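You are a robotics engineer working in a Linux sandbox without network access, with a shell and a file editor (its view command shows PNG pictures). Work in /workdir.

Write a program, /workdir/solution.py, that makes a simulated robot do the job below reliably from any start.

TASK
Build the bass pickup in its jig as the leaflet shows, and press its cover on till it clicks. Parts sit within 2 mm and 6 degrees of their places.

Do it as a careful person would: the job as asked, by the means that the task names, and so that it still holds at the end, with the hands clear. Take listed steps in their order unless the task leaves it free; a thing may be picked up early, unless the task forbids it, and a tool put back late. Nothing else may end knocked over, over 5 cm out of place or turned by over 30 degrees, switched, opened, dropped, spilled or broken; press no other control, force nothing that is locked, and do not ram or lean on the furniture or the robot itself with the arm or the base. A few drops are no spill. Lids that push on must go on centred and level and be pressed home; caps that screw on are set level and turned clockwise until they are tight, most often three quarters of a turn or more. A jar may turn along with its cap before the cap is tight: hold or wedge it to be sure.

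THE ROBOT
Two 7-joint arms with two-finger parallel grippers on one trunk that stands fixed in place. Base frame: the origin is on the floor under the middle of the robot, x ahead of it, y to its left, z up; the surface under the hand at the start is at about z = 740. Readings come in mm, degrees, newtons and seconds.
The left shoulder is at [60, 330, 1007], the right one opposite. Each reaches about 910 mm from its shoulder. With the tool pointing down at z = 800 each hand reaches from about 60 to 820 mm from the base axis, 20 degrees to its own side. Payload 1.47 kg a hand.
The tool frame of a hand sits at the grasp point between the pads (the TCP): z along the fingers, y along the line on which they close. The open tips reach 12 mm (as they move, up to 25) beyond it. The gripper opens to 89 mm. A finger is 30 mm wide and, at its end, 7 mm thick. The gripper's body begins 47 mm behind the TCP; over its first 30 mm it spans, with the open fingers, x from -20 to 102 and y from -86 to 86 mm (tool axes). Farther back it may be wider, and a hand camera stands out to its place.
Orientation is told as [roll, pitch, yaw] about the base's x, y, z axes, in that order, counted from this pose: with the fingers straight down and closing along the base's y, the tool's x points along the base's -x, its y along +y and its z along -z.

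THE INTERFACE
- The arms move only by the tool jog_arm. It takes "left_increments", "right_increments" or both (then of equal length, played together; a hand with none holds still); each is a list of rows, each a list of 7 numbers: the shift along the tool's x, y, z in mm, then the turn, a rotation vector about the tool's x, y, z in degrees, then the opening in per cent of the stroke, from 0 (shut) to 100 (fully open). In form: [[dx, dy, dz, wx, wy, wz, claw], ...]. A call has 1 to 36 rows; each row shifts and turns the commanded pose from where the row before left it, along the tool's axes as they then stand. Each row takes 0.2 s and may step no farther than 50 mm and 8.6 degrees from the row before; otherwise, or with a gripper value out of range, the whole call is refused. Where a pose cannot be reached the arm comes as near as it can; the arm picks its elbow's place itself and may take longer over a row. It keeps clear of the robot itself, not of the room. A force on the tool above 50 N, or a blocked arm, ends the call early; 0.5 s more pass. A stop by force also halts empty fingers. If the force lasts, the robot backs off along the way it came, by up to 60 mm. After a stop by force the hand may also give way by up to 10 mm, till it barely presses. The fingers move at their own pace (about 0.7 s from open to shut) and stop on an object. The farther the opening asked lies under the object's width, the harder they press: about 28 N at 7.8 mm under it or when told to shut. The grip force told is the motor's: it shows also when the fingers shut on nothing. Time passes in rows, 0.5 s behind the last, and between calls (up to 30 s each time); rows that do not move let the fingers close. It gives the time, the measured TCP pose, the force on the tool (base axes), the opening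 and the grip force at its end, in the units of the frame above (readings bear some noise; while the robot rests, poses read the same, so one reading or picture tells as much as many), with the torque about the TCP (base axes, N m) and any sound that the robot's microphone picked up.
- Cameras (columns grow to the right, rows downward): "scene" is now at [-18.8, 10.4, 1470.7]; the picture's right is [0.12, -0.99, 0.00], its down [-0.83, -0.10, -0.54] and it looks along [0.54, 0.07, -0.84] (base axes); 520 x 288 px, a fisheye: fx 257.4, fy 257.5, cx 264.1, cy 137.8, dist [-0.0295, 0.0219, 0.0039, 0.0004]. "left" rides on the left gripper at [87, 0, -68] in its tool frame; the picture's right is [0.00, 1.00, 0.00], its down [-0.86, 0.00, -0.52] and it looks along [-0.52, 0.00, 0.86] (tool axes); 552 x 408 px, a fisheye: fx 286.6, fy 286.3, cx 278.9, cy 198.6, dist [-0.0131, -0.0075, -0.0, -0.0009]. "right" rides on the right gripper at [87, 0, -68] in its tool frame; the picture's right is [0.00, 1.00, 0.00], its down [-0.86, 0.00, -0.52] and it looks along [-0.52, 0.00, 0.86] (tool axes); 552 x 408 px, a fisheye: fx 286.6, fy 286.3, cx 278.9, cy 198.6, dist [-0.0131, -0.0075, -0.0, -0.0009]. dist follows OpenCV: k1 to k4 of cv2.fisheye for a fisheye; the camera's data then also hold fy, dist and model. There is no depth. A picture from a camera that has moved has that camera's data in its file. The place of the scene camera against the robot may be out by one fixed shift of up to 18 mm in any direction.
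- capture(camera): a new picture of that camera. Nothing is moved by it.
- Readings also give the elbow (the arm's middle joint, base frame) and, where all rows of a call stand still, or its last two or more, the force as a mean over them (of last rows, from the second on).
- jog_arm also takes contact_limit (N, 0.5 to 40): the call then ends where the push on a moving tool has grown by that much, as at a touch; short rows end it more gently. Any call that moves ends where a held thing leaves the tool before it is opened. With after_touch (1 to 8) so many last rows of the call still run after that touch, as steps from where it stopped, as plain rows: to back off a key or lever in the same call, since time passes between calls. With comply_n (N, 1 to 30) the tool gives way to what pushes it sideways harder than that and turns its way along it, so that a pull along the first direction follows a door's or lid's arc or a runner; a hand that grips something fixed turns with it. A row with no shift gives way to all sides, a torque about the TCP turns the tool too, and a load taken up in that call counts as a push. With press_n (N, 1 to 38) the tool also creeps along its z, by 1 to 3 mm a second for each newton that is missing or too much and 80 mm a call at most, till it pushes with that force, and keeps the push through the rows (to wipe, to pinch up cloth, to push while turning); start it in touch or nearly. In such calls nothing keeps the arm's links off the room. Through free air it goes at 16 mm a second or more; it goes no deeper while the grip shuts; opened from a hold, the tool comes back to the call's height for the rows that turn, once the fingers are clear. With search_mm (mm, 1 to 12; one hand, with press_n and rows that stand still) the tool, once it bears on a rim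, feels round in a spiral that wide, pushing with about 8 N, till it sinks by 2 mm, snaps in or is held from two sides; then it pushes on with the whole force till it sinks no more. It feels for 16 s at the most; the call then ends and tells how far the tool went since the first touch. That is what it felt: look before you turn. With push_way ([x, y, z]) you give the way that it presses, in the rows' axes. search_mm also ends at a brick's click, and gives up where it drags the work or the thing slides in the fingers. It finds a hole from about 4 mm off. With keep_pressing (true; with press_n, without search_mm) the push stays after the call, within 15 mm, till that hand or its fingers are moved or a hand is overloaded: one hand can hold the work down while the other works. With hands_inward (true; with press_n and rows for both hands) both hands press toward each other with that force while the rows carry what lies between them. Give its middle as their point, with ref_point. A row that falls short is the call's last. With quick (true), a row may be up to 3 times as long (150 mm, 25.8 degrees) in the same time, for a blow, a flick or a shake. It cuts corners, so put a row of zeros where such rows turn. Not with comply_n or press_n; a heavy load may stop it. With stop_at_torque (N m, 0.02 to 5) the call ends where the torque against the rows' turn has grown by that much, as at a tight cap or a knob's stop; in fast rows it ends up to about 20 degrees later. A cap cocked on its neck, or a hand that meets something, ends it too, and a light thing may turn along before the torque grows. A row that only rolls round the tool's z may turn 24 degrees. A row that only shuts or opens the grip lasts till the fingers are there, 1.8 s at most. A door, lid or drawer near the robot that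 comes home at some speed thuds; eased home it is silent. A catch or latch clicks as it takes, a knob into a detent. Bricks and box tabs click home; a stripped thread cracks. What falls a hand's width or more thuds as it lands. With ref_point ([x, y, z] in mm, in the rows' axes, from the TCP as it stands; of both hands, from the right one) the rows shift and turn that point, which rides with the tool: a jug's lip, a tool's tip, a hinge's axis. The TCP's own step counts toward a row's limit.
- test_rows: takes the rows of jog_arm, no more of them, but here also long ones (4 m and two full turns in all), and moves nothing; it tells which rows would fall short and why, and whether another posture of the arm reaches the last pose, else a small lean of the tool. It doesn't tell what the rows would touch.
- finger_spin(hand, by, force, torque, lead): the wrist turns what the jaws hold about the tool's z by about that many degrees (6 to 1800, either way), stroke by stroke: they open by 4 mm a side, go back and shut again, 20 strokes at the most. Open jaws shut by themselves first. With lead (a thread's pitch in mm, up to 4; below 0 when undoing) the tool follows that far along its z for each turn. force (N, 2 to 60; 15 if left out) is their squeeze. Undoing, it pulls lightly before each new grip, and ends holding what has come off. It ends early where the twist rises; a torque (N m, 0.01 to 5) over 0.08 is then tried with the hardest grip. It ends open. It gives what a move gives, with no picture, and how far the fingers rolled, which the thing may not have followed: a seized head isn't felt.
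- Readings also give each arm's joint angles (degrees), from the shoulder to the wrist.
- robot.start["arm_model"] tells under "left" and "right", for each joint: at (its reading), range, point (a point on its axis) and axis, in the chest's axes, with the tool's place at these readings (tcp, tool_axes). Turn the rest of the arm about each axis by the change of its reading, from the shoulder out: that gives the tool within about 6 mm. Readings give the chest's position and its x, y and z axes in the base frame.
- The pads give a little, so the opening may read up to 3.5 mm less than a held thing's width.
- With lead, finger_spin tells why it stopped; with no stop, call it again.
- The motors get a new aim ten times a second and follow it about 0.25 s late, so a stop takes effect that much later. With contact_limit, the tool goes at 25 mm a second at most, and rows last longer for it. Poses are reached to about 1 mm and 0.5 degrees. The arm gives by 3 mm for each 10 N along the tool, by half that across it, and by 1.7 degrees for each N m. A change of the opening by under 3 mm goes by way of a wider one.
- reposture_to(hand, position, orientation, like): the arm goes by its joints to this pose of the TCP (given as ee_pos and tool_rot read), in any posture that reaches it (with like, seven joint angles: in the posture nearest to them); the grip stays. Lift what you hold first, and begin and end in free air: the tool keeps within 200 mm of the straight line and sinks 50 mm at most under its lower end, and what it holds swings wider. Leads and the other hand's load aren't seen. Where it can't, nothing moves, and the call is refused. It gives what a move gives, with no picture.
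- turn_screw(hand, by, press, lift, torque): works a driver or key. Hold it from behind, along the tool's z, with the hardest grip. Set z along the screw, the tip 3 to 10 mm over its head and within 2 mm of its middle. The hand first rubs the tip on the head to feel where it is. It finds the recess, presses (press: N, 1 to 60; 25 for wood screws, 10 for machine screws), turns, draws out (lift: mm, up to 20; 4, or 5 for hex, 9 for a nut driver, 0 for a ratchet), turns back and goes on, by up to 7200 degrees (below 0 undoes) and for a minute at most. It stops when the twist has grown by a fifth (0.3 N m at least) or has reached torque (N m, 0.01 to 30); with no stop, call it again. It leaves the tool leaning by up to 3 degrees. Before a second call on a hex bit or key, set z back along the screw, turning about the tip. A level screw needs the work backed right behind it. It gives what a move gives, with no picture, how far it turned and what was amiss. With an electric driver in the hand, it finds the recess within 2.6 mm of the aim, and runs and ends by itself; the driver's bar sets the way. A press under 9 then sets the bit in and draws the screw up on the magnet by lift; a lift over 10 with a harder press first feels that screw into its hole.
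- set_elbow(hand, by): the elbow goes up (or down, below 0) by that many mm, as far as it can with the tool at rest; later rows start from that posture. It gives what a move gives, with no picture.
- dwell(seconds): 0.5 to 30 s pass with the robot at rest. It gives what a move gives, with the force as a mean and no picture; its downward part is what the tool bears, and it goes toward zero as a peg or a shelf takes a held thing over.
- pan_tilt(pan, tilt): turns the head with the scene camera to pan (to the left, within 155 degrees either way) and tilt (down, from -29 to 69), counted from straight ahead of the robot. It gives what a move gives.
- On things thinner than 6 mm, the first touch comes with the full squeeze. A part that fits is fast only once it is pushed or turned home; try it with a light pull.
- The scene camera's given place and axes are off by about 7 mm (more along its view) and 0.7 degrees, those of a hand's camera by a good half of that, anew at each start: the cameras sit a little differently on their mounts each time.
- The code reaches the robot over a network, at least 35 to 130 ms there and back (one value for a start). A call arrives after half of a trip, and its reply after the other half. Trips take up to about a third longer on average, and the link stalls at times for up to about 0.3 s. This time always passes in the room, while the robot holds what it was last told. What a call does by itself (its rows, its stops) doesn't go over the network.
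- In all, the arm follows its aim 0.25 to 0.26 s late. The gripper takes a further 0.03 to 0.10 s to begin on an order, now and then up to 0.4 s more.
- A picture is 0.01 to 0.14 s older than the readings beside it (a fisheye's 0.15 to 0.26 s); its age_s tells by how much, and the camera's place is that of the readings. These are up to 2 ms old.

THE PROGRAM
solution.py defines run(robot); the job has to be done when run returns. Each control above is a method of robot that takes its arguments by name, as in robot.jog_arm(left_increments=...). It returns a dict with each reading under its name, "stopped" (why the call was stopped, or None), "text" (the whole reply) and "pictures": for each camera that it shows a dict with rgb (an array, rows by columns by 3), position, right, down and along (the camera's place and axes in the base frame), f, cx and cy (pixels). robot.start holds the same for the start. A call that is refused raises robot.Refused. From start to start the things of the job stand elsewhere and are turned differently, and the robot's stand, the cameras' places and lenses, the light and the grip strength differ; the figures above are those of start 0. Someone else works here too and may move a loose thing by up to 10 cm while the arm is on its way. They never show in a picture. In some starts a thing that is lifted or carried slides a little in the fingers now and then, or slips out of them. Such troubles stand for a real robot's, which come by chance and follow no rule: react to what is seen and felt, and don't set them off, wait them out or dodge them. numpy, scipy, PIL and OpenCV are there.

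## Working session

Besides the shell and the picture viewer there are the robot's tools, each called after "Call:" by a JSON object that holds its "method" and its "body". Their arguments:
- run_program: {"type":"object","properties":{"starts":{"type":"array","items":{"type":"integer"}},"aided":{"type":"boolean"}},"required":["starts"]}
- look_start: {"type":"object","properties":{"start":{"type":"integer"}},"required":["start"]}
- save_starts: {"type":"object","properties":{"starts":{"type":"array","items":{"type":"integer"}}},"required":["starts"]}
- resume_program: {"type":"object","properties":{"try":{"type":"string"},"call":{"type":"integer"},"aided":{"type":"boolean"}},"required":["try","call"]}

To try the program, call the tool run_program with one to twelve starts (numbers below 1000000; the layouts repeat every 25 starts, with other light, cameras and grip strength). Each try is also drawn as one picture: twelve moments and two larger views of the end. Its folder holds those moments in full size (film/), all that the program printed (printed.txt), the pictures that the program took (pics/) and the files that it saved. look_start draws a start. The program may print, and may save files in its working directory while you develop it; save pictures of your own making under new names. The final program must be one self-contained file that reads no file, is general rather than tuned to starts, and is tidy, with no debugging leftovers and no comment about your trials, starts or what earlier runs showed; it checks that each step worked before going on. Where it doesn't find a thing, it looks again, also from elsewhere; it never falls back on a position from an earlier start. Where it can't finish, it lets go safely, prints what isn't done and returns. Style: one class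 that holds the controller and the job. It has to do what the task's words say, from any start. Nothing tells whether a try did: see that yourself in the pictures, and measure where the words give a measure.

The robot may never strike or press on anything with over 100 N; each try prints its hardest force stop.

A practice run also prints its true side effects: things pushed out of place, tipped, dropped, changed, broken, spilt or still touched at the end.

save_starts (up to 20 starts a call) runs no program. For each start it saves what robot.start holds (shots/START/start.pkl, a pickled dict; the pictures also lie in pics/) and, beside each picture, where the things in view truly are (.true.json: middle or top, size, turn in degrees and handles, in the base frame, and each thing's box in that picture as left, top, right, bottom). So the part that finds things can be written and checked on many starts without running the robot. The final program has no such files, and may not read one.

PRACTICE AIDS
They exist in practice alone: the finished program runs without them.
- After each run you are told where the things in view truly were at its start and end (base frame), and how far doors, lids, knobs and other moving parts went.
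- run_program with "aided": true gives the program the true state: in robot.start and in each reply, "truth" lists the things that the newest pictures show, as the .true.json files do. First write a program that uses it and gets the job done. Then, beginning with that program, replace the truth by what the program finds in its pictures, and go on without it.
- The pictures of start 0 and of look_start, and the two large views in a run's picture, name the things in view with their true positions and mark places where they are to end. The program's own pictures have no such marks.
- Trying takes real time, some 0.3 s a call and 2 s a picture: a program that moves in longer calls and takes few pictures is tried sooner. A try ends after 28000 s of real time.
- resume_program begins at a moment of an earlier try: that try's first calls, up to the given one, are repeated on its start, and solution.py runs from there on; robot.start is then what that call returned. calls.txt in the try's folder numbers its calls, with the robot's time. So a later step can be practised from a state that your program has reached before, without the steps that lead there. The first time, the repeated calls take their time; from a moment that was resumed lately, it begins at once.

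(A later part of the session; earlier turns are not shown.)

```bash
cd /workdir && cat src/d_vision.py
```

```text
    # ------------------------------------------------------------------ seeing

    def look(self, hand):
        self.call("dwell", seconds=.5)
        return self.view(hand, self.robot.capture(camera=hand)["pictures"][hand], self.pose(hand), self.opening(hand))

    def view(self, hand, picture, pose, opening):
        return Record(hand=hand, lens=picture, tool=pose, opening=opening,
                      light=((picture["rgb"] / 255.) ** 2.2).astype("f4"))

    def camera(self, view):
        return view.tool @ self.mount[view.hand]

    def project(self, view, points):
        """Pixels of points that are given in the camera's frame."""
        lens = view.lens
        radius = np.hypot(points[..., 0], points[..., 1]) + 1e-9
        angle = np.arctan2(radius, points[..., 2])
        scale = angle * np.polyval([*lens["dist"][::-1], 1], np.minimum(angle, 1.3) ** 2) / radius
        return points[..., :2] * scale[..., None] * (lens["f"], lens["fy"]) + (lens["cx"], lens["cy"])

    def in_sight(self, view, points):
        """Which points (camera frame) lie in the picture and not behind the gripper."""
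        pixels, size = self.project(view, points), np.array(view.light.shape[1::-1])
        seen = (abs(pixels - size / 2) < size / 2 - 5).all(-1) & (norm(pixels - size / 2, axis=-1) < .52 * size[0])
        mount = self.mount[view.hand]
        rays = points @ mount[:3, :3].T + 1e-9
        seen &= rays[..., 2] > -.4 * rays[..., 0]
        gap, tip = view.opening / 2, fingertip(view.opening)
        for side in (-1, 1):
            for corners in (((-17, gap + .5, -70), (17, gap + 17, tip + 2)), ((-25, gap, -70), (25, 90, tip - 36))):
                a, b = ((np.multiply(corner, (1, side, 1)) - mount[:3, 3]) / rays for corner in corners)
                seen &= np.minimum(a, b).max(-1) > np.minimum(np.maximum(a, b).min(-1), .99)
        return seen

    def trace(self, view, edges, pose, reach):
        """Seeks each edge point of a model across its edge, within reach pixels.

        Returns the points that should show (own and camera frame), how their pixels move across the edge
        with a shift in the camera's frame, and how far off the edges were found (nan: not found).
        """
        relative = inv(self.camera(view)) @ pose
        toward = (inv(relative)[:3, 3] - edges[:, :3])[:, :2]
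        facing = (toward * edges[:, 3:5]).sum(1) / norm(toward, axis=1)
        points = apply(relative, edges[:, :3])
        steep = norm(np.cross(edges[:, 6:9] @ relative[:3, :3].T, points), axis=1) > .2 * norm(points, axis=1)
        shown = (facing > edges[:, 11]) & (facing < edges[:, 12]) & steep & self.in_sight(view, points)
        edges, points = edges[shown], points[shown]
        if not shown.any():
            return points, points, points, np.zeros(0)
        pixels = self.project(view, points)
        slopes = (self.project(view, points[:, None] + .01 * np.eye(3)) - pixels[:, None]) / .01
        outward, along = (np.einsum("nk,nkp->np", edges[:, i:i + 3] @ relative[:3, :3].T, slopes) for i in (3, 6))
        along /= norm(along, axis=1, keepdims=True)
        across = along[:, ::-1] * (-1, 1)
        across *= np.sign((across * outward).sum(1, keepdims=True))
        steps = np.arange(-reach - 2, reach + 2.1, .25)
        probes = (pixels[:, None] + steps[:, None] * across[:, None])
        profile = sum(cv2.remap(view.light, (probes + side * along[:, None]).astype("f4"), None, cv2.INTER_CUBIC)
                      for side in (-.7, 0, .7)) / 3
        profile = profile / (profile.mean(1, keepdims=True) + .004)
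        rise = 4 * gaussian_filter1d((profile * (edges[:, 9:11] @ COLOUR_AXES)[:, None]).sum(2), 2, order=1)
        peaks = (rise > np.roll(rise, 1, 1)) & (rise >= np.roll(rise, -1, 1)) & (abs(steps) <= reach)
        best = np.argmax(peaks * rise * (1 - .5 * (steps / reach) ** 2), 1).clip(1, len(steps) - 2)
        before, peak, after = (rise[np.arange(len(best)), best + i] for i in (-1, 0, 1))
        offset = steps[best] + .125 * (before - after) / np.minimum(before - 2 * peak + after, -1e-9)
        offset[(peak < .025) | (abs(offset) > reach)] = np.nan
        return edges[:, :3], points, np.einsum("nkp,np->nk", slopes, across), offset

    def fit(self, views, edges, guess, spread, reaches=(6, 4, 2.5, 1.5, 1.5), calibrate=False):
        """The pose at which a thing's edges match the views, and the share of its edges that do.

        spread tells how far it may be from guess (3 shifts, 3 turns, in its own frame).
        With calibrate, the camera's mount is fitted too.
        """
        hand, pose = views[0].hand, guess
        spread = np.r_[spread, (4, 4, 4, 1, 1, 1) if calibrate else (1e-6,) * 6] * np.tile([1] * 3 + [np.pi / 180] * 3, 2)
        mount = self.mount[hand]
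        for reach in reaches:
            rows, offsets = [], []
            for view in views:
                own, points, slope, offset = self.trace(view, edges, pose, reach)
                turned = slope @ (inv(self.camera(view)) @ pose)[:3, :3]
                rows.append(np.c_[turned, np.cross(own, turned), -slope, -np.cross(points, slope)] * spread)
                offsets.append(offset)
            rows, offsets = np.vstack(rows), np.concatenate(offsets)
            found = np.isfinite(offsets)
            rows, change = rows[found], np.zeros(12)
            strayed = np.r_[untwist(inv(guess) @ pose), untwist(inv(mount) @ self.mount[hand])] / spread
            for scale in (reach, reach / 3, reach / 5, reach / 5):
                weights = 2 / (1 + ((offsets[found] - rows @ change) / scale) ** 2)
                change = np.linalg.solve(rows.T * weights @ rows + np.eye(12), rows.T * weights @ offsets[found] - strayed)
            pose = pose @ twist((change * spread)[:6])
            if calibrate:
                self.mount[hand] = self.mount[hand] @ twist((change * spread)[6:])
        near = np.maximum(.6, .4 * norm(rows[:, :3] / spread[:3], axis=1))
        return pose, (abs(offsets[found] - rows @ change) < near).sum() / max(len(offsets), 20)

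    def slopes(self, views, corner, cell, size, z):
        """A map of the plane at height z, merged from the views: where and which way its colours change."""
        spots = np.meshgrid(*[low + cell * (np.arange(count // 4) * 4 + 1.5) for low, count in zip(corner, size)], [z])
        spots = np.stack(spots, -1)[:, :, 0]
        field, weights = np.zeros((4, size[1], size[0]), "f4"), .01
        for view in views:
            points = apply(inv(self.camera(view)), spots)
            weight = self.in_sight(view, points) * np.exp(-(norm(spots - self.camera(view)[:3, 3], axis=-1) ** 2
                                                            - (self.camera(view)[2, 3] - z) ** 2) / 130 ** 2)
            weight, pixels = (cv2.resize(a.astype("f4"), size) for a in (weight, self.project(view, points)))
            light = cv2.GaussianBlur(view.light, (0, 0), .5 * cell)
            colours = np.log(cv2.remap(light, pixels, None, cv2.INTER_LINEAR) + .004) @ COLOUR_AXES.T.astype("f4")
            for i in (0, 1):
                dx, dy = (cv2.Sobel(colours[..., i], -1, *way, scale=1 / 8) for way in ((1, 0), (0, 1)))
                field[2 * i:2 * i + 2] += np.array([dx, dy]) * (weight / np.sqrt(dx * dx + dy * dy + .008))
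            weights = weights + weight
        return field / weights

    def seek(self, views, kind, foot):
        """Rough poses, best first, of things of a kind that stand at the height foot."""
        model = SHAPES[kind]
        nadirs = np.array([self.camera(view)[:2, 3] for view in views])
        cell, corner = max(1.5, model.size[0] / 50), nadirs.min(0) - 200
        width, height = (4 * int(extent / cell / 4) for extent in nadirs.max(0) + 200 - corner)
        edges = model.edges[abs(model.edges[:, 2] - model.face) < 3]
        half = int(norm(edges[:, :2], axis=1).max() / cell) + 1
        field = np.pad(self.slopes(views, corner, cell, (width, height), foot + model.face), [(0, 0)] + [(half, half)] * 2)
        edges = edges[::1 + len(edges) // 90]
        best, yaws = np.zeros((2, height, width), "f4")
        for yaw in model.yaws:
            turn, score = frame(yaw=yaw)[:2, :2].T, np.zeros_like(best)
            places = np.round(edges[:, :2] @ turn / cell).astype(int) + half
            shares = (edges[:, 9:11, None] * (edges[:, 3:5] @ turn)[:, None]).reshape(-1, 4) / abs(edges[:, 9:11]).sum()
            for i, channel in np.argwhere(shares):
                x, y = places[i]
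                cv2.scaleAdd(field[channel, y:y + height, x:x + width], shares[i, channel], score, score)
            yaws[score > best], best = yaw, np.maximum(best, score)
        peaks = np.argwhere((best == cv2.dilate(best, np.ones((9, 9)))) & (best > .25))
        return [(frame((*(corner + cell * np.array([x, y])), foot), yaws[y, x]), best[y, x])
                for y, x in sorted(peaks, key=lambda peak: -best[tuple(peak)])]

    def warmth(self, view, points):
        """How much warmer than the table's the colour at some points is."""
        pixels = self.project(view, apply(inv(self.camera(view)), points)).astype("f4")
        there, everywhere = (np.log(light + .004) @ COLOUR_AXES[1] for light in (
            cv2.remap(view.light, pixels[None], None, cv2.INTER_LINEAR)[0], view.light[::4, ::4]))
        return np.percentile(everywhere, 92) - there

    def showing(self, views, pose):
        """The two views that show a place best."""
        views = [view for view in views if self.in_sight(view, apply(inv(self.camera(view)), pose[:3, 3]))]
        return sorted(views, key=lambda view: apart(self.camera(view), pose))[:2]

    def has_colour(self, view, item):
        model = SHAPES[item.kind]
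        face = [(x * model.size[0], y * model.size[1], model.face) for x in (-.22, 0, .22) for y in (-.3, .3)]
        return (abs(self.warmth(view, apply(item.pose, face)) - model.warmth) < .4).mean() >= .5

    def stands_free(self, view, item):
        """Whether enough table shows round a thing of a plain shape to tell it from a shadow or a glint."""
        around = rectangle(*SHAPES[item.kind].size[:2] + 14, 0, BLUER)[:, :3]
        return (self.warmth(view, apply(item.pose, around)) < .35).mean() >= {"pole": .2, "bar": .7}.get(item.kind, 0)

    def find(self, views, kind, count, others, foot, on=None):
        """Up to count things of a kind that stand at the height foot, clear of the others and perhaps on a thing."""
        found, model = [], SHAPES[kind]
        places = ((pose, score) for pose, score in self.seek(views, kind, foot)
                  if all(beside(other, pose[:3, 3]) > 2 for other in found + others)
                  and (not on or beside(on, pose[:3, 3]) < 2)
                  and (not self.jig or abs(pose[1, 3] - self.jig["left"][1, 3]) < BENCH))
        for pose, score in islice(places, count + 12):
            near = [views] if kind == "leaflet" else [[view] for view in self.showing(views, raised(pose, model.face))]
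            for shown in near:
                fitted, match = self.fit(shown, model.edges, pose, model.spread)
                item = thing(kind, fitted)
                if match * score > model.least and (not model.warmth or self.has_colour(shown[0], item)
                                                    and (on or self.stands_free(shown[0], item))):
                    found.append(thing(kind, level(fitted)))
                    break
            if len(found) == count:
                break
        return found
```

```bash
cd /workdir && cat src/e_plan.py
```

```text
    # ------------------------------------------------------------------ knowing the table

    def table(self, hand):
        return self.jig[hand][2, 3] - JIG_FLOOR

    def viewpoint(self, hand, spot, turn=0., lean=12.):
        """The tool pose that puts the camera at spot, leaning outward as far as the reach demands."""
        bearing = heading(np.subtract(spot, SHOULDER[hand]))
        for outward in range(0, 41, 5):
            pose = frame(yaw=bearing, pitch=-outward) @ tool((0, 0, 0), 180 + turn, lean)
            pose = shifted(pose, spot - (pose @ self.mount[hand])[:3, 3])
            pose = raised(pose, max(0, TABLE + 80 - pose[2, 3]))
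            if self.in_reach(hand, pose):
                return pose

    def look_from(self, hand, spots):
        views = []
        for spot in spots:
            pose = self.viewpoint(hand, *spot)
            if pose is not None:
                self.travel(hand, pose, STROKE)
                views.append(self.look(hand))
        return views

    def find_jig(self):
        """Finds the jig, and calibrates both hand cameras on it."""
        for hand in HANDS:
            self.park(hand)
        for hand, x, y in (("left", 660, 40), ("right", 660, -120), ("left", 660, 220), ("left", 520, 40)):
            views = self.look_from(hand, [((x, y, TABLE + 280),)])
            found = self.find(views, "jig", 1, [], TABLE + JIG_FLOOR)
            if found:
                break
        else:
            raise Setback("the jig is not to be seen")
        rough, jigs = found[0].pose, {}
        for hand in (hand, HANDS[hand == "left"]):
            radial = frame(rough[:3, 3], heading(rough[:3, 3] - SHOULDER[hand]))
            views = self.look_from(hand, [(apply(radial, spot), turn, lean) for spot, turn, lean in (
                ((30, 0, 210), 0, 5), ((25, 75, 135), 65, 0), ((-40, 0, 170), 0, 35),
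                ((25, -75, 135), -65, 0), ((70, 0, 135), 0, 0))])
            rough, match = self.fit(views, SHAPES["jig"].edges, rough, (10, 10, 5, .05, .05, 3),
                                    (24, 16, 12, 8, 5, 3, 2, 1.5, 1.5), calibrate=True)
            if match < .6:
                raise Setback("the jig does not show clearly")
            jigs[hand] = rough
        self.jig = jigs

    def survey(self):
        """Looks over the table and notes all that stands on it; once more from elsewhere if a part is missing."""
        wanted, views = sorted(kind for kind, _ in STEPS[len(self.built):]), []
        rounds = {"left": ((-110, 90), (-110, 280), (70, 280), (70, 90)),
                  "right": ((-110, -70), (-110, -260), (70, -260), (70, -70))}
        for dx, dy in ((0, 0), (-60, 75)):
            for hand in sorted(HANDS, key=self.parked.get):
                spots = [self.jig[hand][:3, 3] + (x + dx, y + dy * np.sign(y), 240) for x, y in rounds[hand]]
                views += self.look_from(hand, [(spot, 0, lean) for spot, lean in zip(spots, (12, 12, 25, 25))])
            self.things, self.surveyed = self.identify(views, wanted), views
            if wanted == sorted(item.kind for item in self.things if item.kind in PARTS):
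                break

    def identify(self, views, wanted):
        table, things = self.table("left"), [thing("jig", self.jig["left"])]
        for kind in ("holder", "cover", "baseplate", "rest", "coil", "pole", "bar"):
            count = wanted.count(kind) if kind in PARTS else 1
            for rest in [item for item in things if item.kind == "rest" and kind == "bar" and count]:
                bars = self.find(views, kind, 1, [], table + 14, rest)
                things, count = things + bars, count - len(bars)
            if count:
                things += self.find(views, kind, count, things, table)
        return things + self.find(views, "leaflet", 1, [], table)

    def still_there(self, view, item):
        """Corrects a thing's pose from a new view, if it is still about where it was."""
        for edges in LOOKS[item.kind]:
            pose, match = self.fit([view], edges, item.pose, STANDING)
            if match > .65:
                item.pose = raised(pose, (item.pose[2, 3] - pose[2, 3]) / 2)
                return True
        return item.kind == "pole" and self.has_colour(view, item)

    # ------------------------------------------------------------------ planning

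    def obstacles(self, around, without=None):
        points = np.vstack([apply(item.pose, SHAPES[item.kind].solid) for item in self.things if item is not without])
        return points[norm(points[:, :2] - around[:2, 3], axis=1) < np.where(points[:, 2] > around[2, 3] + 40, 230, 75)]

    def clearance(self, pose, opening, obstacles):
        """The least gap between the gripper (pads, their ribs, body) and the obstacles."""
        x, y, z = apply(inv(pose), obstacles).T
        gap, tip = opening / 2, fingertip(max(opening - 6, 0))
        return min(np.max([abs(x - middle) - length, abs(y) - width, z - end], 0).min(initial=99)
                   for middle, length, width, end in ((0, 15, gap + 7, tip), (0, 8.5, gap + 14, tip - 6.5), (31, 81, 90, -42)))

    def stance(self, hand, poses, opening, obstacles):
        """Of some tool poses, the cost and the pose of the easiest and safest; the cost is inf if none will do."""
        best = np.inf, None
        for pose in poses:
            if self.in_reach(hand, pose):
                gap = self.clearance(pose, opening, obstacles)
                cost = 12 / max(min(gap, 8), .1) + (self.wrist_turn(hand, pose) / 90) ** 2
                if gap > .9 and cost < best[0]:
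                    best = cost, pose
        return best

    def grips(self, kind):
        """The ways to hold a part, best first: their cost, and the part's pose in the tool's frame."""
        part, size = PARTS[kind], SHAPES[kind].size
        grips = []
        for lean, shift in product(part.leans, part.shifts):
            pads = frame((shift + lean / 16, 0, -fingertip(size[1])))
            grips.append((lean / 6 + 3 * (shift / max(part.shifts)) ** 2 + abs(shift) / 10,
                          inv(tool((0, 0, part.tips), 0, lean) @ pads)))
        return sorted(grips, key=lambda grip: grip[0])

    def stance_at(self, hand, item, held):
        """The cost and the tool pose of taking a part, or of putting it down."""
        poses = [item.pose @ frame(yaw=turn) @ inv(held) for turn in PARTS[item.kind].turns]
        return self.stance(hand, poses, SHAPES[item.kind].size[1] + 6, self.obstacles(item.pose, item))

    def seating(self, hand, kind, seat, held):
        """The cost of seating a held part, and the part's pose then."""
        part, width, jig = PARTS[kind], SHAPES[kind].size[1], self.jig[hand]
        sunk = raised(seat, part.sunk - seat[2, 3])
        if self.lowest(sunk @ inv(held), width) < max(part.floor + 1, 3.5):
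            return np.inf, None
        poses = [jig @ raised(sunk, 3) @ frame(yaw=turn) @ inv(held) for turn in part.turns]
        cost, pose = self.stance(hand, poses, width + 6, self.obstacles(jig @ sunk))
        return cost, None if pose is None else raised(pose @ held, seat[2, 3] - part.sunk - 3)

    def plan(self, item, seat):
        """The best way to take a part, or None. It is direct if the same grip also serves to seat it."""
        best = None
        for (cost, held), hand in product(self.grips(item.kind), HANDS):
            if best and best.cost < cost + 3:
                break
            taking, pose = self.stance_at(hand, item, held)
            if pose is not None:
                seating = self.seating(hand, item.kind, seat, held)[0]
                total = cost + taking + min(seating, 50) + self.parked[hand]
                if not best or total < best.cost:
                    best = Record(item=item, hand=hand, held=held, pose=pose, direct=seating < np.inf, cost=total)
        return best

    def room(self, item):
        """The gap between a thing and the nearest other one."""
        others = [apply(other.pose, SHAPES[other.kind].solid) for other in self.things if other is not item]
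        others = np.vstack(others)
        return beside(item, others[others[:, 2] < item.pose[2, 3] + 40]).min()

    def bare(self, item):
        """Whether the last survey showed nothing but table where a thing would stand."""
        views = self.showing(self.surveyed, item.pose)
        points = apply(item.pose, SHAPES[item.kind].corners[::2] * 1.2 + np.sign(SHAPES[item.kind].corners[::2]) * 10)
        return bool(views) and (self.warmth(views[0], np.vstack([points, item.pose[:3, 3]])) < .45).all()
```

```bash
cd /workdir && cat src/f_job.py src/dev_run.py
```

```text
    # ------------------------------------------------------------------ handling

    def lowest(self, pose, opening):
        """The height of the fingers' lowest corner."""
        return apply(pose, [(x, 0, fingertip(opening)) for x in (-13, 13)])[:, 2].min()

    def come_over(self, hand, item, pose, opening):
        """Brings the tool over a pose at a thing, looking on the way whether that is still there."""
        top = max(self.table(hand) + 32, apply(item.pose, SHAPES[item.kind].corners)[:, 2].max() + 7)
        for dz, gap in ((TRAVEL_Z - pose[2, 3], STROKE), (top - self.lowest(pose, opening), opening)):
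            before = item.pose
            self.travel(hand, raised(pose, dz), gap)
            if not self.still_there(self.look(hand), item):
                raise Setback(f"the {item.kind} is no longer where it was")
            pose = level(item.pose) @ inv(level(before)) @ pose
        return pose

    def take(self, plan):
        """Grips a part and lifts it."""
        item, hand, width = plan.item, plan.hand, SHAPES[plan.item.kind].size[1]
        grasp = self.come_over(hand, item, plan.pose, width + 6)
        if self.clearance(grasp, width + 6, self.obstacles(item.pose, item)) < 0:
            raise Setback(f"there is no room for the fingers at the {item.kind}")
        self.go(hand, raised(grasp, self.aim[hand][2, 3] - grasp[2, 3] - 4), step=3)
        if self.feel(hand, grasp, step=1.5):
            raise Setback(f"the fingers met something beside the {item.kind}")
        self.set_fingers(hand, 0)
        if not width - 4.5 < self.opening(hand) < width + 1.5:
            self.set_fingers(hand, max(width, self.opening(hand)) + 6)
            raise Setback(f"the fingers missed the {item.kind}")
        held = inv(self.pose(hand)) @ grasp @ plan.held
        held[1, 3] = 0
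        self.things = [other for other in self.things if other is not item]
        self.load = Record(kind=item.kind, hand=hand, pose=held)
        self.go(hand, raised(self.aim[hand], 6), step=2, rest=0)

    def see_load(self):
        """Looks how the part lies in the fingers, where it can slide and swivel between the pads."""
        load, view = self.load, self.look(self.load.hand)
        pinch, best = frame((0, 0, fingertip(self.opening(load.hand)) - 3)), (0, None)
        for x, z, swivel in product((0, -4, 4, -8, 8), (0, 3, 6), (0, -7, 7, -15, 15)):
            guess = view.tool @ pinch @ frame((x, 0, z), pitch=swivel) @ inv(pinch) @ load.pose
            pose, match = self.fit([view], HELD[load.kind], guess, (1.5, .3, .8, 1, 3, .5))
            if match > best[0] + .1:
                best = match, pose
            if match > .7:
                break
        if best[0] < .5:
            raise Setback(f"the {load.kind} does not show in the fingers")
        load.pose = inv(view.tool) @ best[1]

    def let_go(self):
        hand, width = self.load.hand, SHAPES[self.load.kind].size[1]
        self.set_fingers(hand, width + 6)
        self.load = None
        self.go(hand, raised(self.aim[hand], 10), step=3, rest=0)

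    def put_down(self, seat):
        """Stands the held part on a free piece of the table, from which it can go straight into its seat."""
        load, hand = self.load, self.load.hand
        spots = sorted(product((-100, -125, -150, -175), range(-270, 241, 30)),
                       key=lambda spot: abs(spot[0] + 125) + abs(self.jig[hand][1, 3] + spot[1]))
        for gap, (x, y), yaw in product((25, 12), spots, (90, 45, 135, 0)):
            item = thing(load.kind, frame(self.jig[hand][:3, 3] + (x, y, -JIG_FLOOR), yaw))
            if self.room(item) > gap and self.bare(item):
                pose = self.stance_at(hand, item, load.pose)[1]
                if pose is not None and getattr(self.plan(item, seat), "direct", False):
                    break
        else:
            raise Setback(f"there is no room to put the {load.kind} down")
        goal = pose @ load.pose
        self.travel(hand, raised(pose, 14))
        with suppress(Setback):
            self.see_load()
        self.go(hand, raised(goal, 8) @ inv(load.pose), step=5)
        if self.feel(hand, raised(goal, -4) @ inv(load.pose), 2):
            self.move(hand, raised(self.aim[hand], .3), rest=0)
        self.let_go()
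        self.things.append(item)

    def drag(self, item, seat):
        """Slides a flat part, under the shut fingers, to where they can take it."""
        model, others = SHAPES[item.kind], self.things
        self.things = [other for other in others if other is not item]
        least, ways = min(self.room(item), 4) - .5, []
        for bearing in range(0, 360, 20):
            for distance in range(5, 76, 5):
                way = apply(frame(yaw=bearing), (distance, 0, 0))
                moved = thing(item.kind, shifted(item.pose, way))
                if self.room(moved) < least:
                    break
                plan = distance % 15 == 0 and self.plan(moved, seat)
                if plan:
                    ways.append((plan.cost + distance / 20, way))
        self.things, options = others, []
        if ways:
            way = 1.2 * min(ways, key=lambda option: option[0])[1]
            own = apply(item.pose, model.solid[model.solid[:, 2] > model.face + 5])
            obstacles = np.vstack([self.obstacles(item.pose, item), own])
            for hand, lean, aside in product(HANDS, (0, 10, 20, 28), (0, -5, 5)):
                tip = frame((13 * (lean > 0), 0, -fingertip(0)))
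                poses = [item.pose @ tool((0, aside, model.face), turn, lean) @ tip for turn in range(0, 360, 15)]
                cost, pose = self.stance(hand, [pose for pose in poses if self.in_reach(hand, shifted(pose, way))],
                                         0, obstacles)
                if pose is not None:
                    options.append((cost + lean / 5 + abs(aside) / 5, hand, pose))
        if not options:
            raise Setback(f"the {item.kind} is out of the fingers' reach")
        _, hand, pose = min(options, key=lambda option: option[0])
        pose = self.come_over(hand, item, pose, 0)
        self.go(hand, raised(pose, 5), step=3)
        self.feel(hand, raised(pose, -7), 2)
        pressed = raised(self.aim[hand], -2)
        self.move(hand, pressed, shifted(pressed, way), step=2)
        self.rise(hand)
        self.survey()

    # ------------------------------------------------------------------ assembling

    def seat_of(self, place):
        """A part's seat in the jig's frame, going by where the parts under it lie."""
        if STEPS[len(self.built)][0] == "pole":
            coil = level(self.built[2 + (place[1] < 0)].pose)
            return frame((*apply(coil, (place[0], 0, 0))[:2], place[2]))
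        if self.built:
            plate = level(self.built[0].pose)
            return raised(plate, -plate[2, 3]) @ frame(place)
        return frame(place)

    def over_wood(self, hand, pose):
        """Shifts a tool pose so that the foot of the held pole shows against the jig's bare margin."""
        jig = self.jig[hand]
        eye, foot = (apply(inv(jig) @ pose, point) for point in (self.mount[hand][:3, 3], self.load.pose[:3, 3]))
        behind = foot + (foot - eye) * (3 - foot[2]) / (foot - eye)[2]
        spot = (63 * np.sign(apply(inv(jig), SHOULDER[hand])[0]), -8, 3)
        return self.drawn_in(hand, shifted(pose, jig[:3, :3] @ (spot - behind)))

    def insert(self, seat):
        """Lowers the held part into its seat, feeling round for the way in, and lets it go."""
        load, hand, kind = self.load, self.load.hand, self.load.kind
        part, jig, width = PARTS[kind], self.jig[hand], SHAPES[kind].size[1]
        goal = self.seating(hand, kind, seat, load.pose)[1]
        if goal is not None:
            hover = raised(goal, part.entry + 10 - seat[2, 3]) @ inv(load.pose)
            self.travel(hand, self.over_wood(hand, raised(hover, 2)) if kind == "pole" else hover)
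            self.see_load()
        if self.seating(hand, kind, seat, load.pose)[1] is None:
            raise Setback(f"the {kind} cannot be seated as it is held")
        pose = goal @ inv(load.pose)
        self.go(hand, raised(pose, part.entry + 10 - seat[2, 3]), step=15)
        end = max(-1, jig[2, 3] + part.floor - self.lowest(pose, width))
        height = part.entry + 3 - seat[2, 3]
        for x, y in FEELING:
            aside = shifted(pose, jig[:3, :3] @ (x, y, 0))
            self.go(hand, raised(aside, height), step=2)
            touched = self.feel(hand, raised(aside, end))
            reached = (self.pose(hand) @ load.pose)[2, 3] - jig[2, 3]
            if touched:
                self.move(hand, raised(self.aim[hand], .5 if reached < part.sunk else 3), step=1.5, rest=0)
            if reached < part.sunk:
                return self.let_go()
            height = reached + 3 - seat[2, 3]
        raise Setback(f"the {kind} does not go into its seat")

    def inspect(self, hand, kind, seat):
        """Looks, if need be from several sides, whether a part is seated; returns its pose in the jig's frame."""
        jig, corners = self.jig[hand], SHAPES[kind].corners[::2]
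        spread = {"pole": (.3, .3, 3, .1, .1, .1), "bar": (2, 2, .1, .1, .1, 2)}.get(kind, (2,) * 6)
        self.rise(hand, jig[2, 3] + 65)
        self.set_fingers(hand, STROKE)
        for aside in (None, -60, 60):
            views = self.look_from(hand, [(apply(jig @ seat, (aside, 0, 150)), 0, 25)]) if aside else [self.look(hand)]
            for view in views:
                pose, match = self.fit([view], SEATED[kind], jig @ seat, spread)
                off = apply(inv(jig @ seat) @ pose, corners) - corners
                if match > .5 and abs(off[:, :2]).max() < 2.5 and off[:, 2].max() < 2.2:
                    return inv(jig) @ pose
        raise Setback(f"the {kind} does not sit in its seat")

    def press_cover(self):
        """Presses on the cover's margins, with rising force, till it clicks."""
        top = level(self.built[-1].pose) @ frame((0, 0, 20 + fingertip(37)))
        options = [(self.stance(hand, [self.jig[hand] @ top @ tool((0, 0, 0), turn) for turn in (0, 180)],
                                37, self.obstacles(self.jig[hand])), hand) for hand in HANDS]
        (_, pose), hand = min(options, key=lambda option: option[0][0] + self.parked[option[1]])
        self.travel(hand, raised(pose, 6), 37)
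        self.feel(hand, raised(pose, -3))
        for force in (6, 12, 20, 30):
            self.move(hand, rest=6, press_n=force)
            if self.clicked() and force > 10:
                break
        self.rise(hand)
        if not self.clicked():
            raise Setback("the cover does not click")

    def clicked(self):
        return "snap" in self.heard or "click" in self.heard

    # ------------------------------------------------------------------ the job

    def next_seat(self):
        return self.seat_of(STEPS[len(self.built)][1])

    def step(self):
        """Brings the next part into its seat, or at least to a better place on the table."""
        kind, seat = STEPS[len(self.built)][0], self.next_seat()
        items = sorted((item for item in self.things if item.kind == kind), key=lambda item: item.pose[0, 3])
        if not items:
            raise Setback(f"the {kind} is not to be seen")
        best = None
        for plan in filter(None, (self.plan(item, seat) for item in items)):
            best = plan if not best or plan.cost < best.cost else best
            if best.cost < 9:
                break
        if not best and kind == "pole":
            raise Setback("no pole is in the fingers' reach")
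        if not best:
            return self.drag(items[0], seat)
        self.take(best)
        if not best.direct:
            return self.put_down(seat)
        self.heard = ""
        self.insert(seat)
        self.built.append(thing(kind, self.inspect(best.hand, kind, seat)))

    def free_hands(self):
        """Puts down what is still held, and lifts the hands clear."""
        if self.load:
            self.call("dwell", seconds=.5)
            if self.opening(self.load.hand) > 3:
                self.put_down(self.next_seat())
            self.load = None
        for hand in HANDS:
            self.rise(hand)

    def build(self):
        setbacks, known = 0, False
        while setbacks < 6:
            count = len(self.built)
            try:
                self.free_hands()
                if not self.jig:
                    self.find_jig()
                if count == len(STEPS):
                    self.press_cover()
                    break
                if not known:
                    self.survey()
                    known = True
                self.step()
            except (Setback, self.robot.Refused) as trouble:
                print("Setback:", trouble)
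                setbacks, known = setbacks + 1, False
            if len(self.built) > count:
                setbacks = 0
        for hand in HANDS:
            self.park(hand)
import pickle, time, traceback
np.set_printoptions(precision=2,suppress=True,linewidth=220)
NAME=dict(holder='pole holder',cover='pickup cover',baseplate='pickup baseplate',rest='magnet rest',coil='wound coil',pole='pole piece',bar='ferrite bar',leaflet='leaflet')
def six(P): return np.r_[P[:3,3],np.degrees(untwist(inv(frame(yaw=heading(P[:3,0])))@P)[3:5]),heading(P[:3,0])]
def txt(a):
    if isinstance(a,np.ndarray) and a.shape==(4,4): return str(six(a))
    if isinstance(a,Record): return '<'+' '.join('%s=%s'%(k,txt(v)) for k,v in vars(a).items() if k not in('lens','light'))+'>'
    if isinstance(a,(list,tuple)): return '['+', '.join(txt(v) for v in a)+']' if len(a)<20 else '[%d]'%len(a)
    if isinstance(a,np.ndarray): return str(a) if a.size<13 else 'arr%s'%(a.shape,)
    if isinstance(a,float): return '%.2f'%a
    return str(a)
class Dev(PickupBuilder):
    def say(s,*a): s.logf.write('%6.1f '%s.readings['time']+' '.join(txt(v) for v in a)+'\n');s.logf.flush()
    def __init__(s,robot):
        s.logf=open('log.txt','w');s.shots=[];s.fits=[];s.quiet=0;s.seen=[]
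        super().__init__(robot)
    def call(s,control,**k):
        o=super().call(control,**k)
        if (o.get('stopped') and 'as much as was asked' not in o['stopped']) or o.get('heard') or any('out of reach' in q for q in o):
            s.say('  !!',control,o.get('stopped'),o.get('heard'),[(q,o[q]) for q in o if 'out of reach' in q],*[(h,o[h+'_ee_pos'],o[h+'_opening']) for h in HANDS if not s.parked[h]])
        s.watch(control,o)
        return o
    def watch(s,control,o):
        T=o.get('truth') or [];held=None
        if s.load and s.claw[s.load.hand]==0:
            P=s.pose(s.load.hand);want=apply(P@s.load.pose,(0,0,SHAPES[s.load.kind].size[2]/2))
            c=[t for t in T if t['name']==NAME[s.load.kind]]
            if c:
                held=min(c,key=lambda t:norm(want-t['centre']));rel=apply(inv(P),held['centre'])
                key=getattr(s.load,'rel',None)
                if key is None: s.load.rel=rel
                elif norm(rel-key)>1.9: s.say('  ~~ SLID',s.load.kind,rel-key,held['centre'],'tilt',held['tilt'],'open',s.opening(s.load.hand),control);s.load.rel=rel
        for t in T:
            if t is held or t['name'] not in NAME.values(): continue
            same=[u for u in s.seen if u['name']==t['name'] and norm(np.subtract(u['centre'],t['centre']))<1.8]
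            if not same:
                s.seen.append(t)
                if s.things and not any(NAME.get(i.kind)==t['name'] and norm(i.pose[:2,3]-t['centre'][:2])<2.5 for i in s.things) and t['name']!='leaflet' and not(norm(s.jig['left'][:2,3]-t['centre'][:2])<40 and t['tilt']<3):
                    s.say('  ~~ NEW',t['name'],t['centre'],t['yaw'],t['tilt'],control,*[s.pose(h)[:3,3] for h in HANDS if not s.parked[h]])
    def set_fingers(s,hand,opening):
        super().set_fingers(hand,opening)
        if opening==0: s.say('    shut',s.opening(hand),s.readings[hand+'_gripper_force'])
    def look(s,hand):
        s.call("dwell",seconds=.5);o=s.robot.capture(camera=hand)
        v=s.view(hand,o['pictures'][hand],s.pose(hand),s.opening(hand));v.n=len(s.shots)
        s.truth=o.get('truth') or []
        s.shots.append((hand,v.lens,v.tool,v.opening,s.truth));return v
    def fit(s,views,edges,guess,spread,*a,**k):
        P,q=super().fit(views,edges,guess,spread,*a,**k)
        if not s.quiet and sum(f[1]==[v.n for v in views] for f in s.fits[-3:])<3:
            name=[n+':'+kk for n,d in (('T',{x:m.edges for x,m in SHAPES.items()}),('H',HELD),('S',SEATED),('D',{'pole':LOOKS['pole'][1]})) for kk,e in d.items() if e is edges] or ['?:?']
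            near=[t for t in s.truth if t['name']==NAME.get(name[0].split(':')[1]) and norm(np.subtract(t['centre'][:2],P[:2,3]))<12]
            s.say('    fit',name[0],[v.n for v in views],P,'q',q,'d',six(inv(guess)@P),*[(t['centre'][:2],t['foot_top_z'][0],t['yaw'],t['tilt']) for t in near[:1]])
            s.fits.append((name[0],[v.n for v in views],guess,P,q))
        return P,q
    def find(s,*a,**k):
        s.quiet+=1
        try: r=super().find(*a,**k)
        finally: s.quiet-=1
        s.say('  find',a[1],a[2],[np.round(six(i.pose)[[0,1,5]]) for i in r]);return r
    def feel(s,hand,goal,*a,**k):
        r=super().feel(hand,goal,*a,**k)
        s.say('    feel',r,'at',s.pose(hand)[:3,3],'miss',s.pose(hand)[:3,3]-goal[:3,3],'F',s.readings[hand+'_wrist_force']);return r
def logged(name):
    f=getattr(PickupBuilder,name)
    def g(s,*a,**k):
        if name!='see_load': s.say(name,*a)
        try: r=f(s,*a,**k)
        except Setback as e: s.say('SETBACK in',name,e);raise
        if name=='see_load': s.say(' -> load',s.load.pose)
        if r is not None: s.say(' ->',name,r)
        return r
    setattr(Dev,name,g)
for n in 'survey take see_load insert inspect press_cover drag put_down nudge right_up'.split():
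    if hasattr(PickupBuilder,n): logged(n)
def run(robot):
    b=Dev(robot);t=time.time()
    try: b.build()
    except Exception as e:
        b.say(traceback.format_exc());print('EXC',repr(e))
    print('built',len(b.built),'robot time',b.readings['time'],'real',round(time.time()-t))
    pickle.dump((b.shots,b.fits,b.mount,b.jig),open('shots.pkl','wb'))
```

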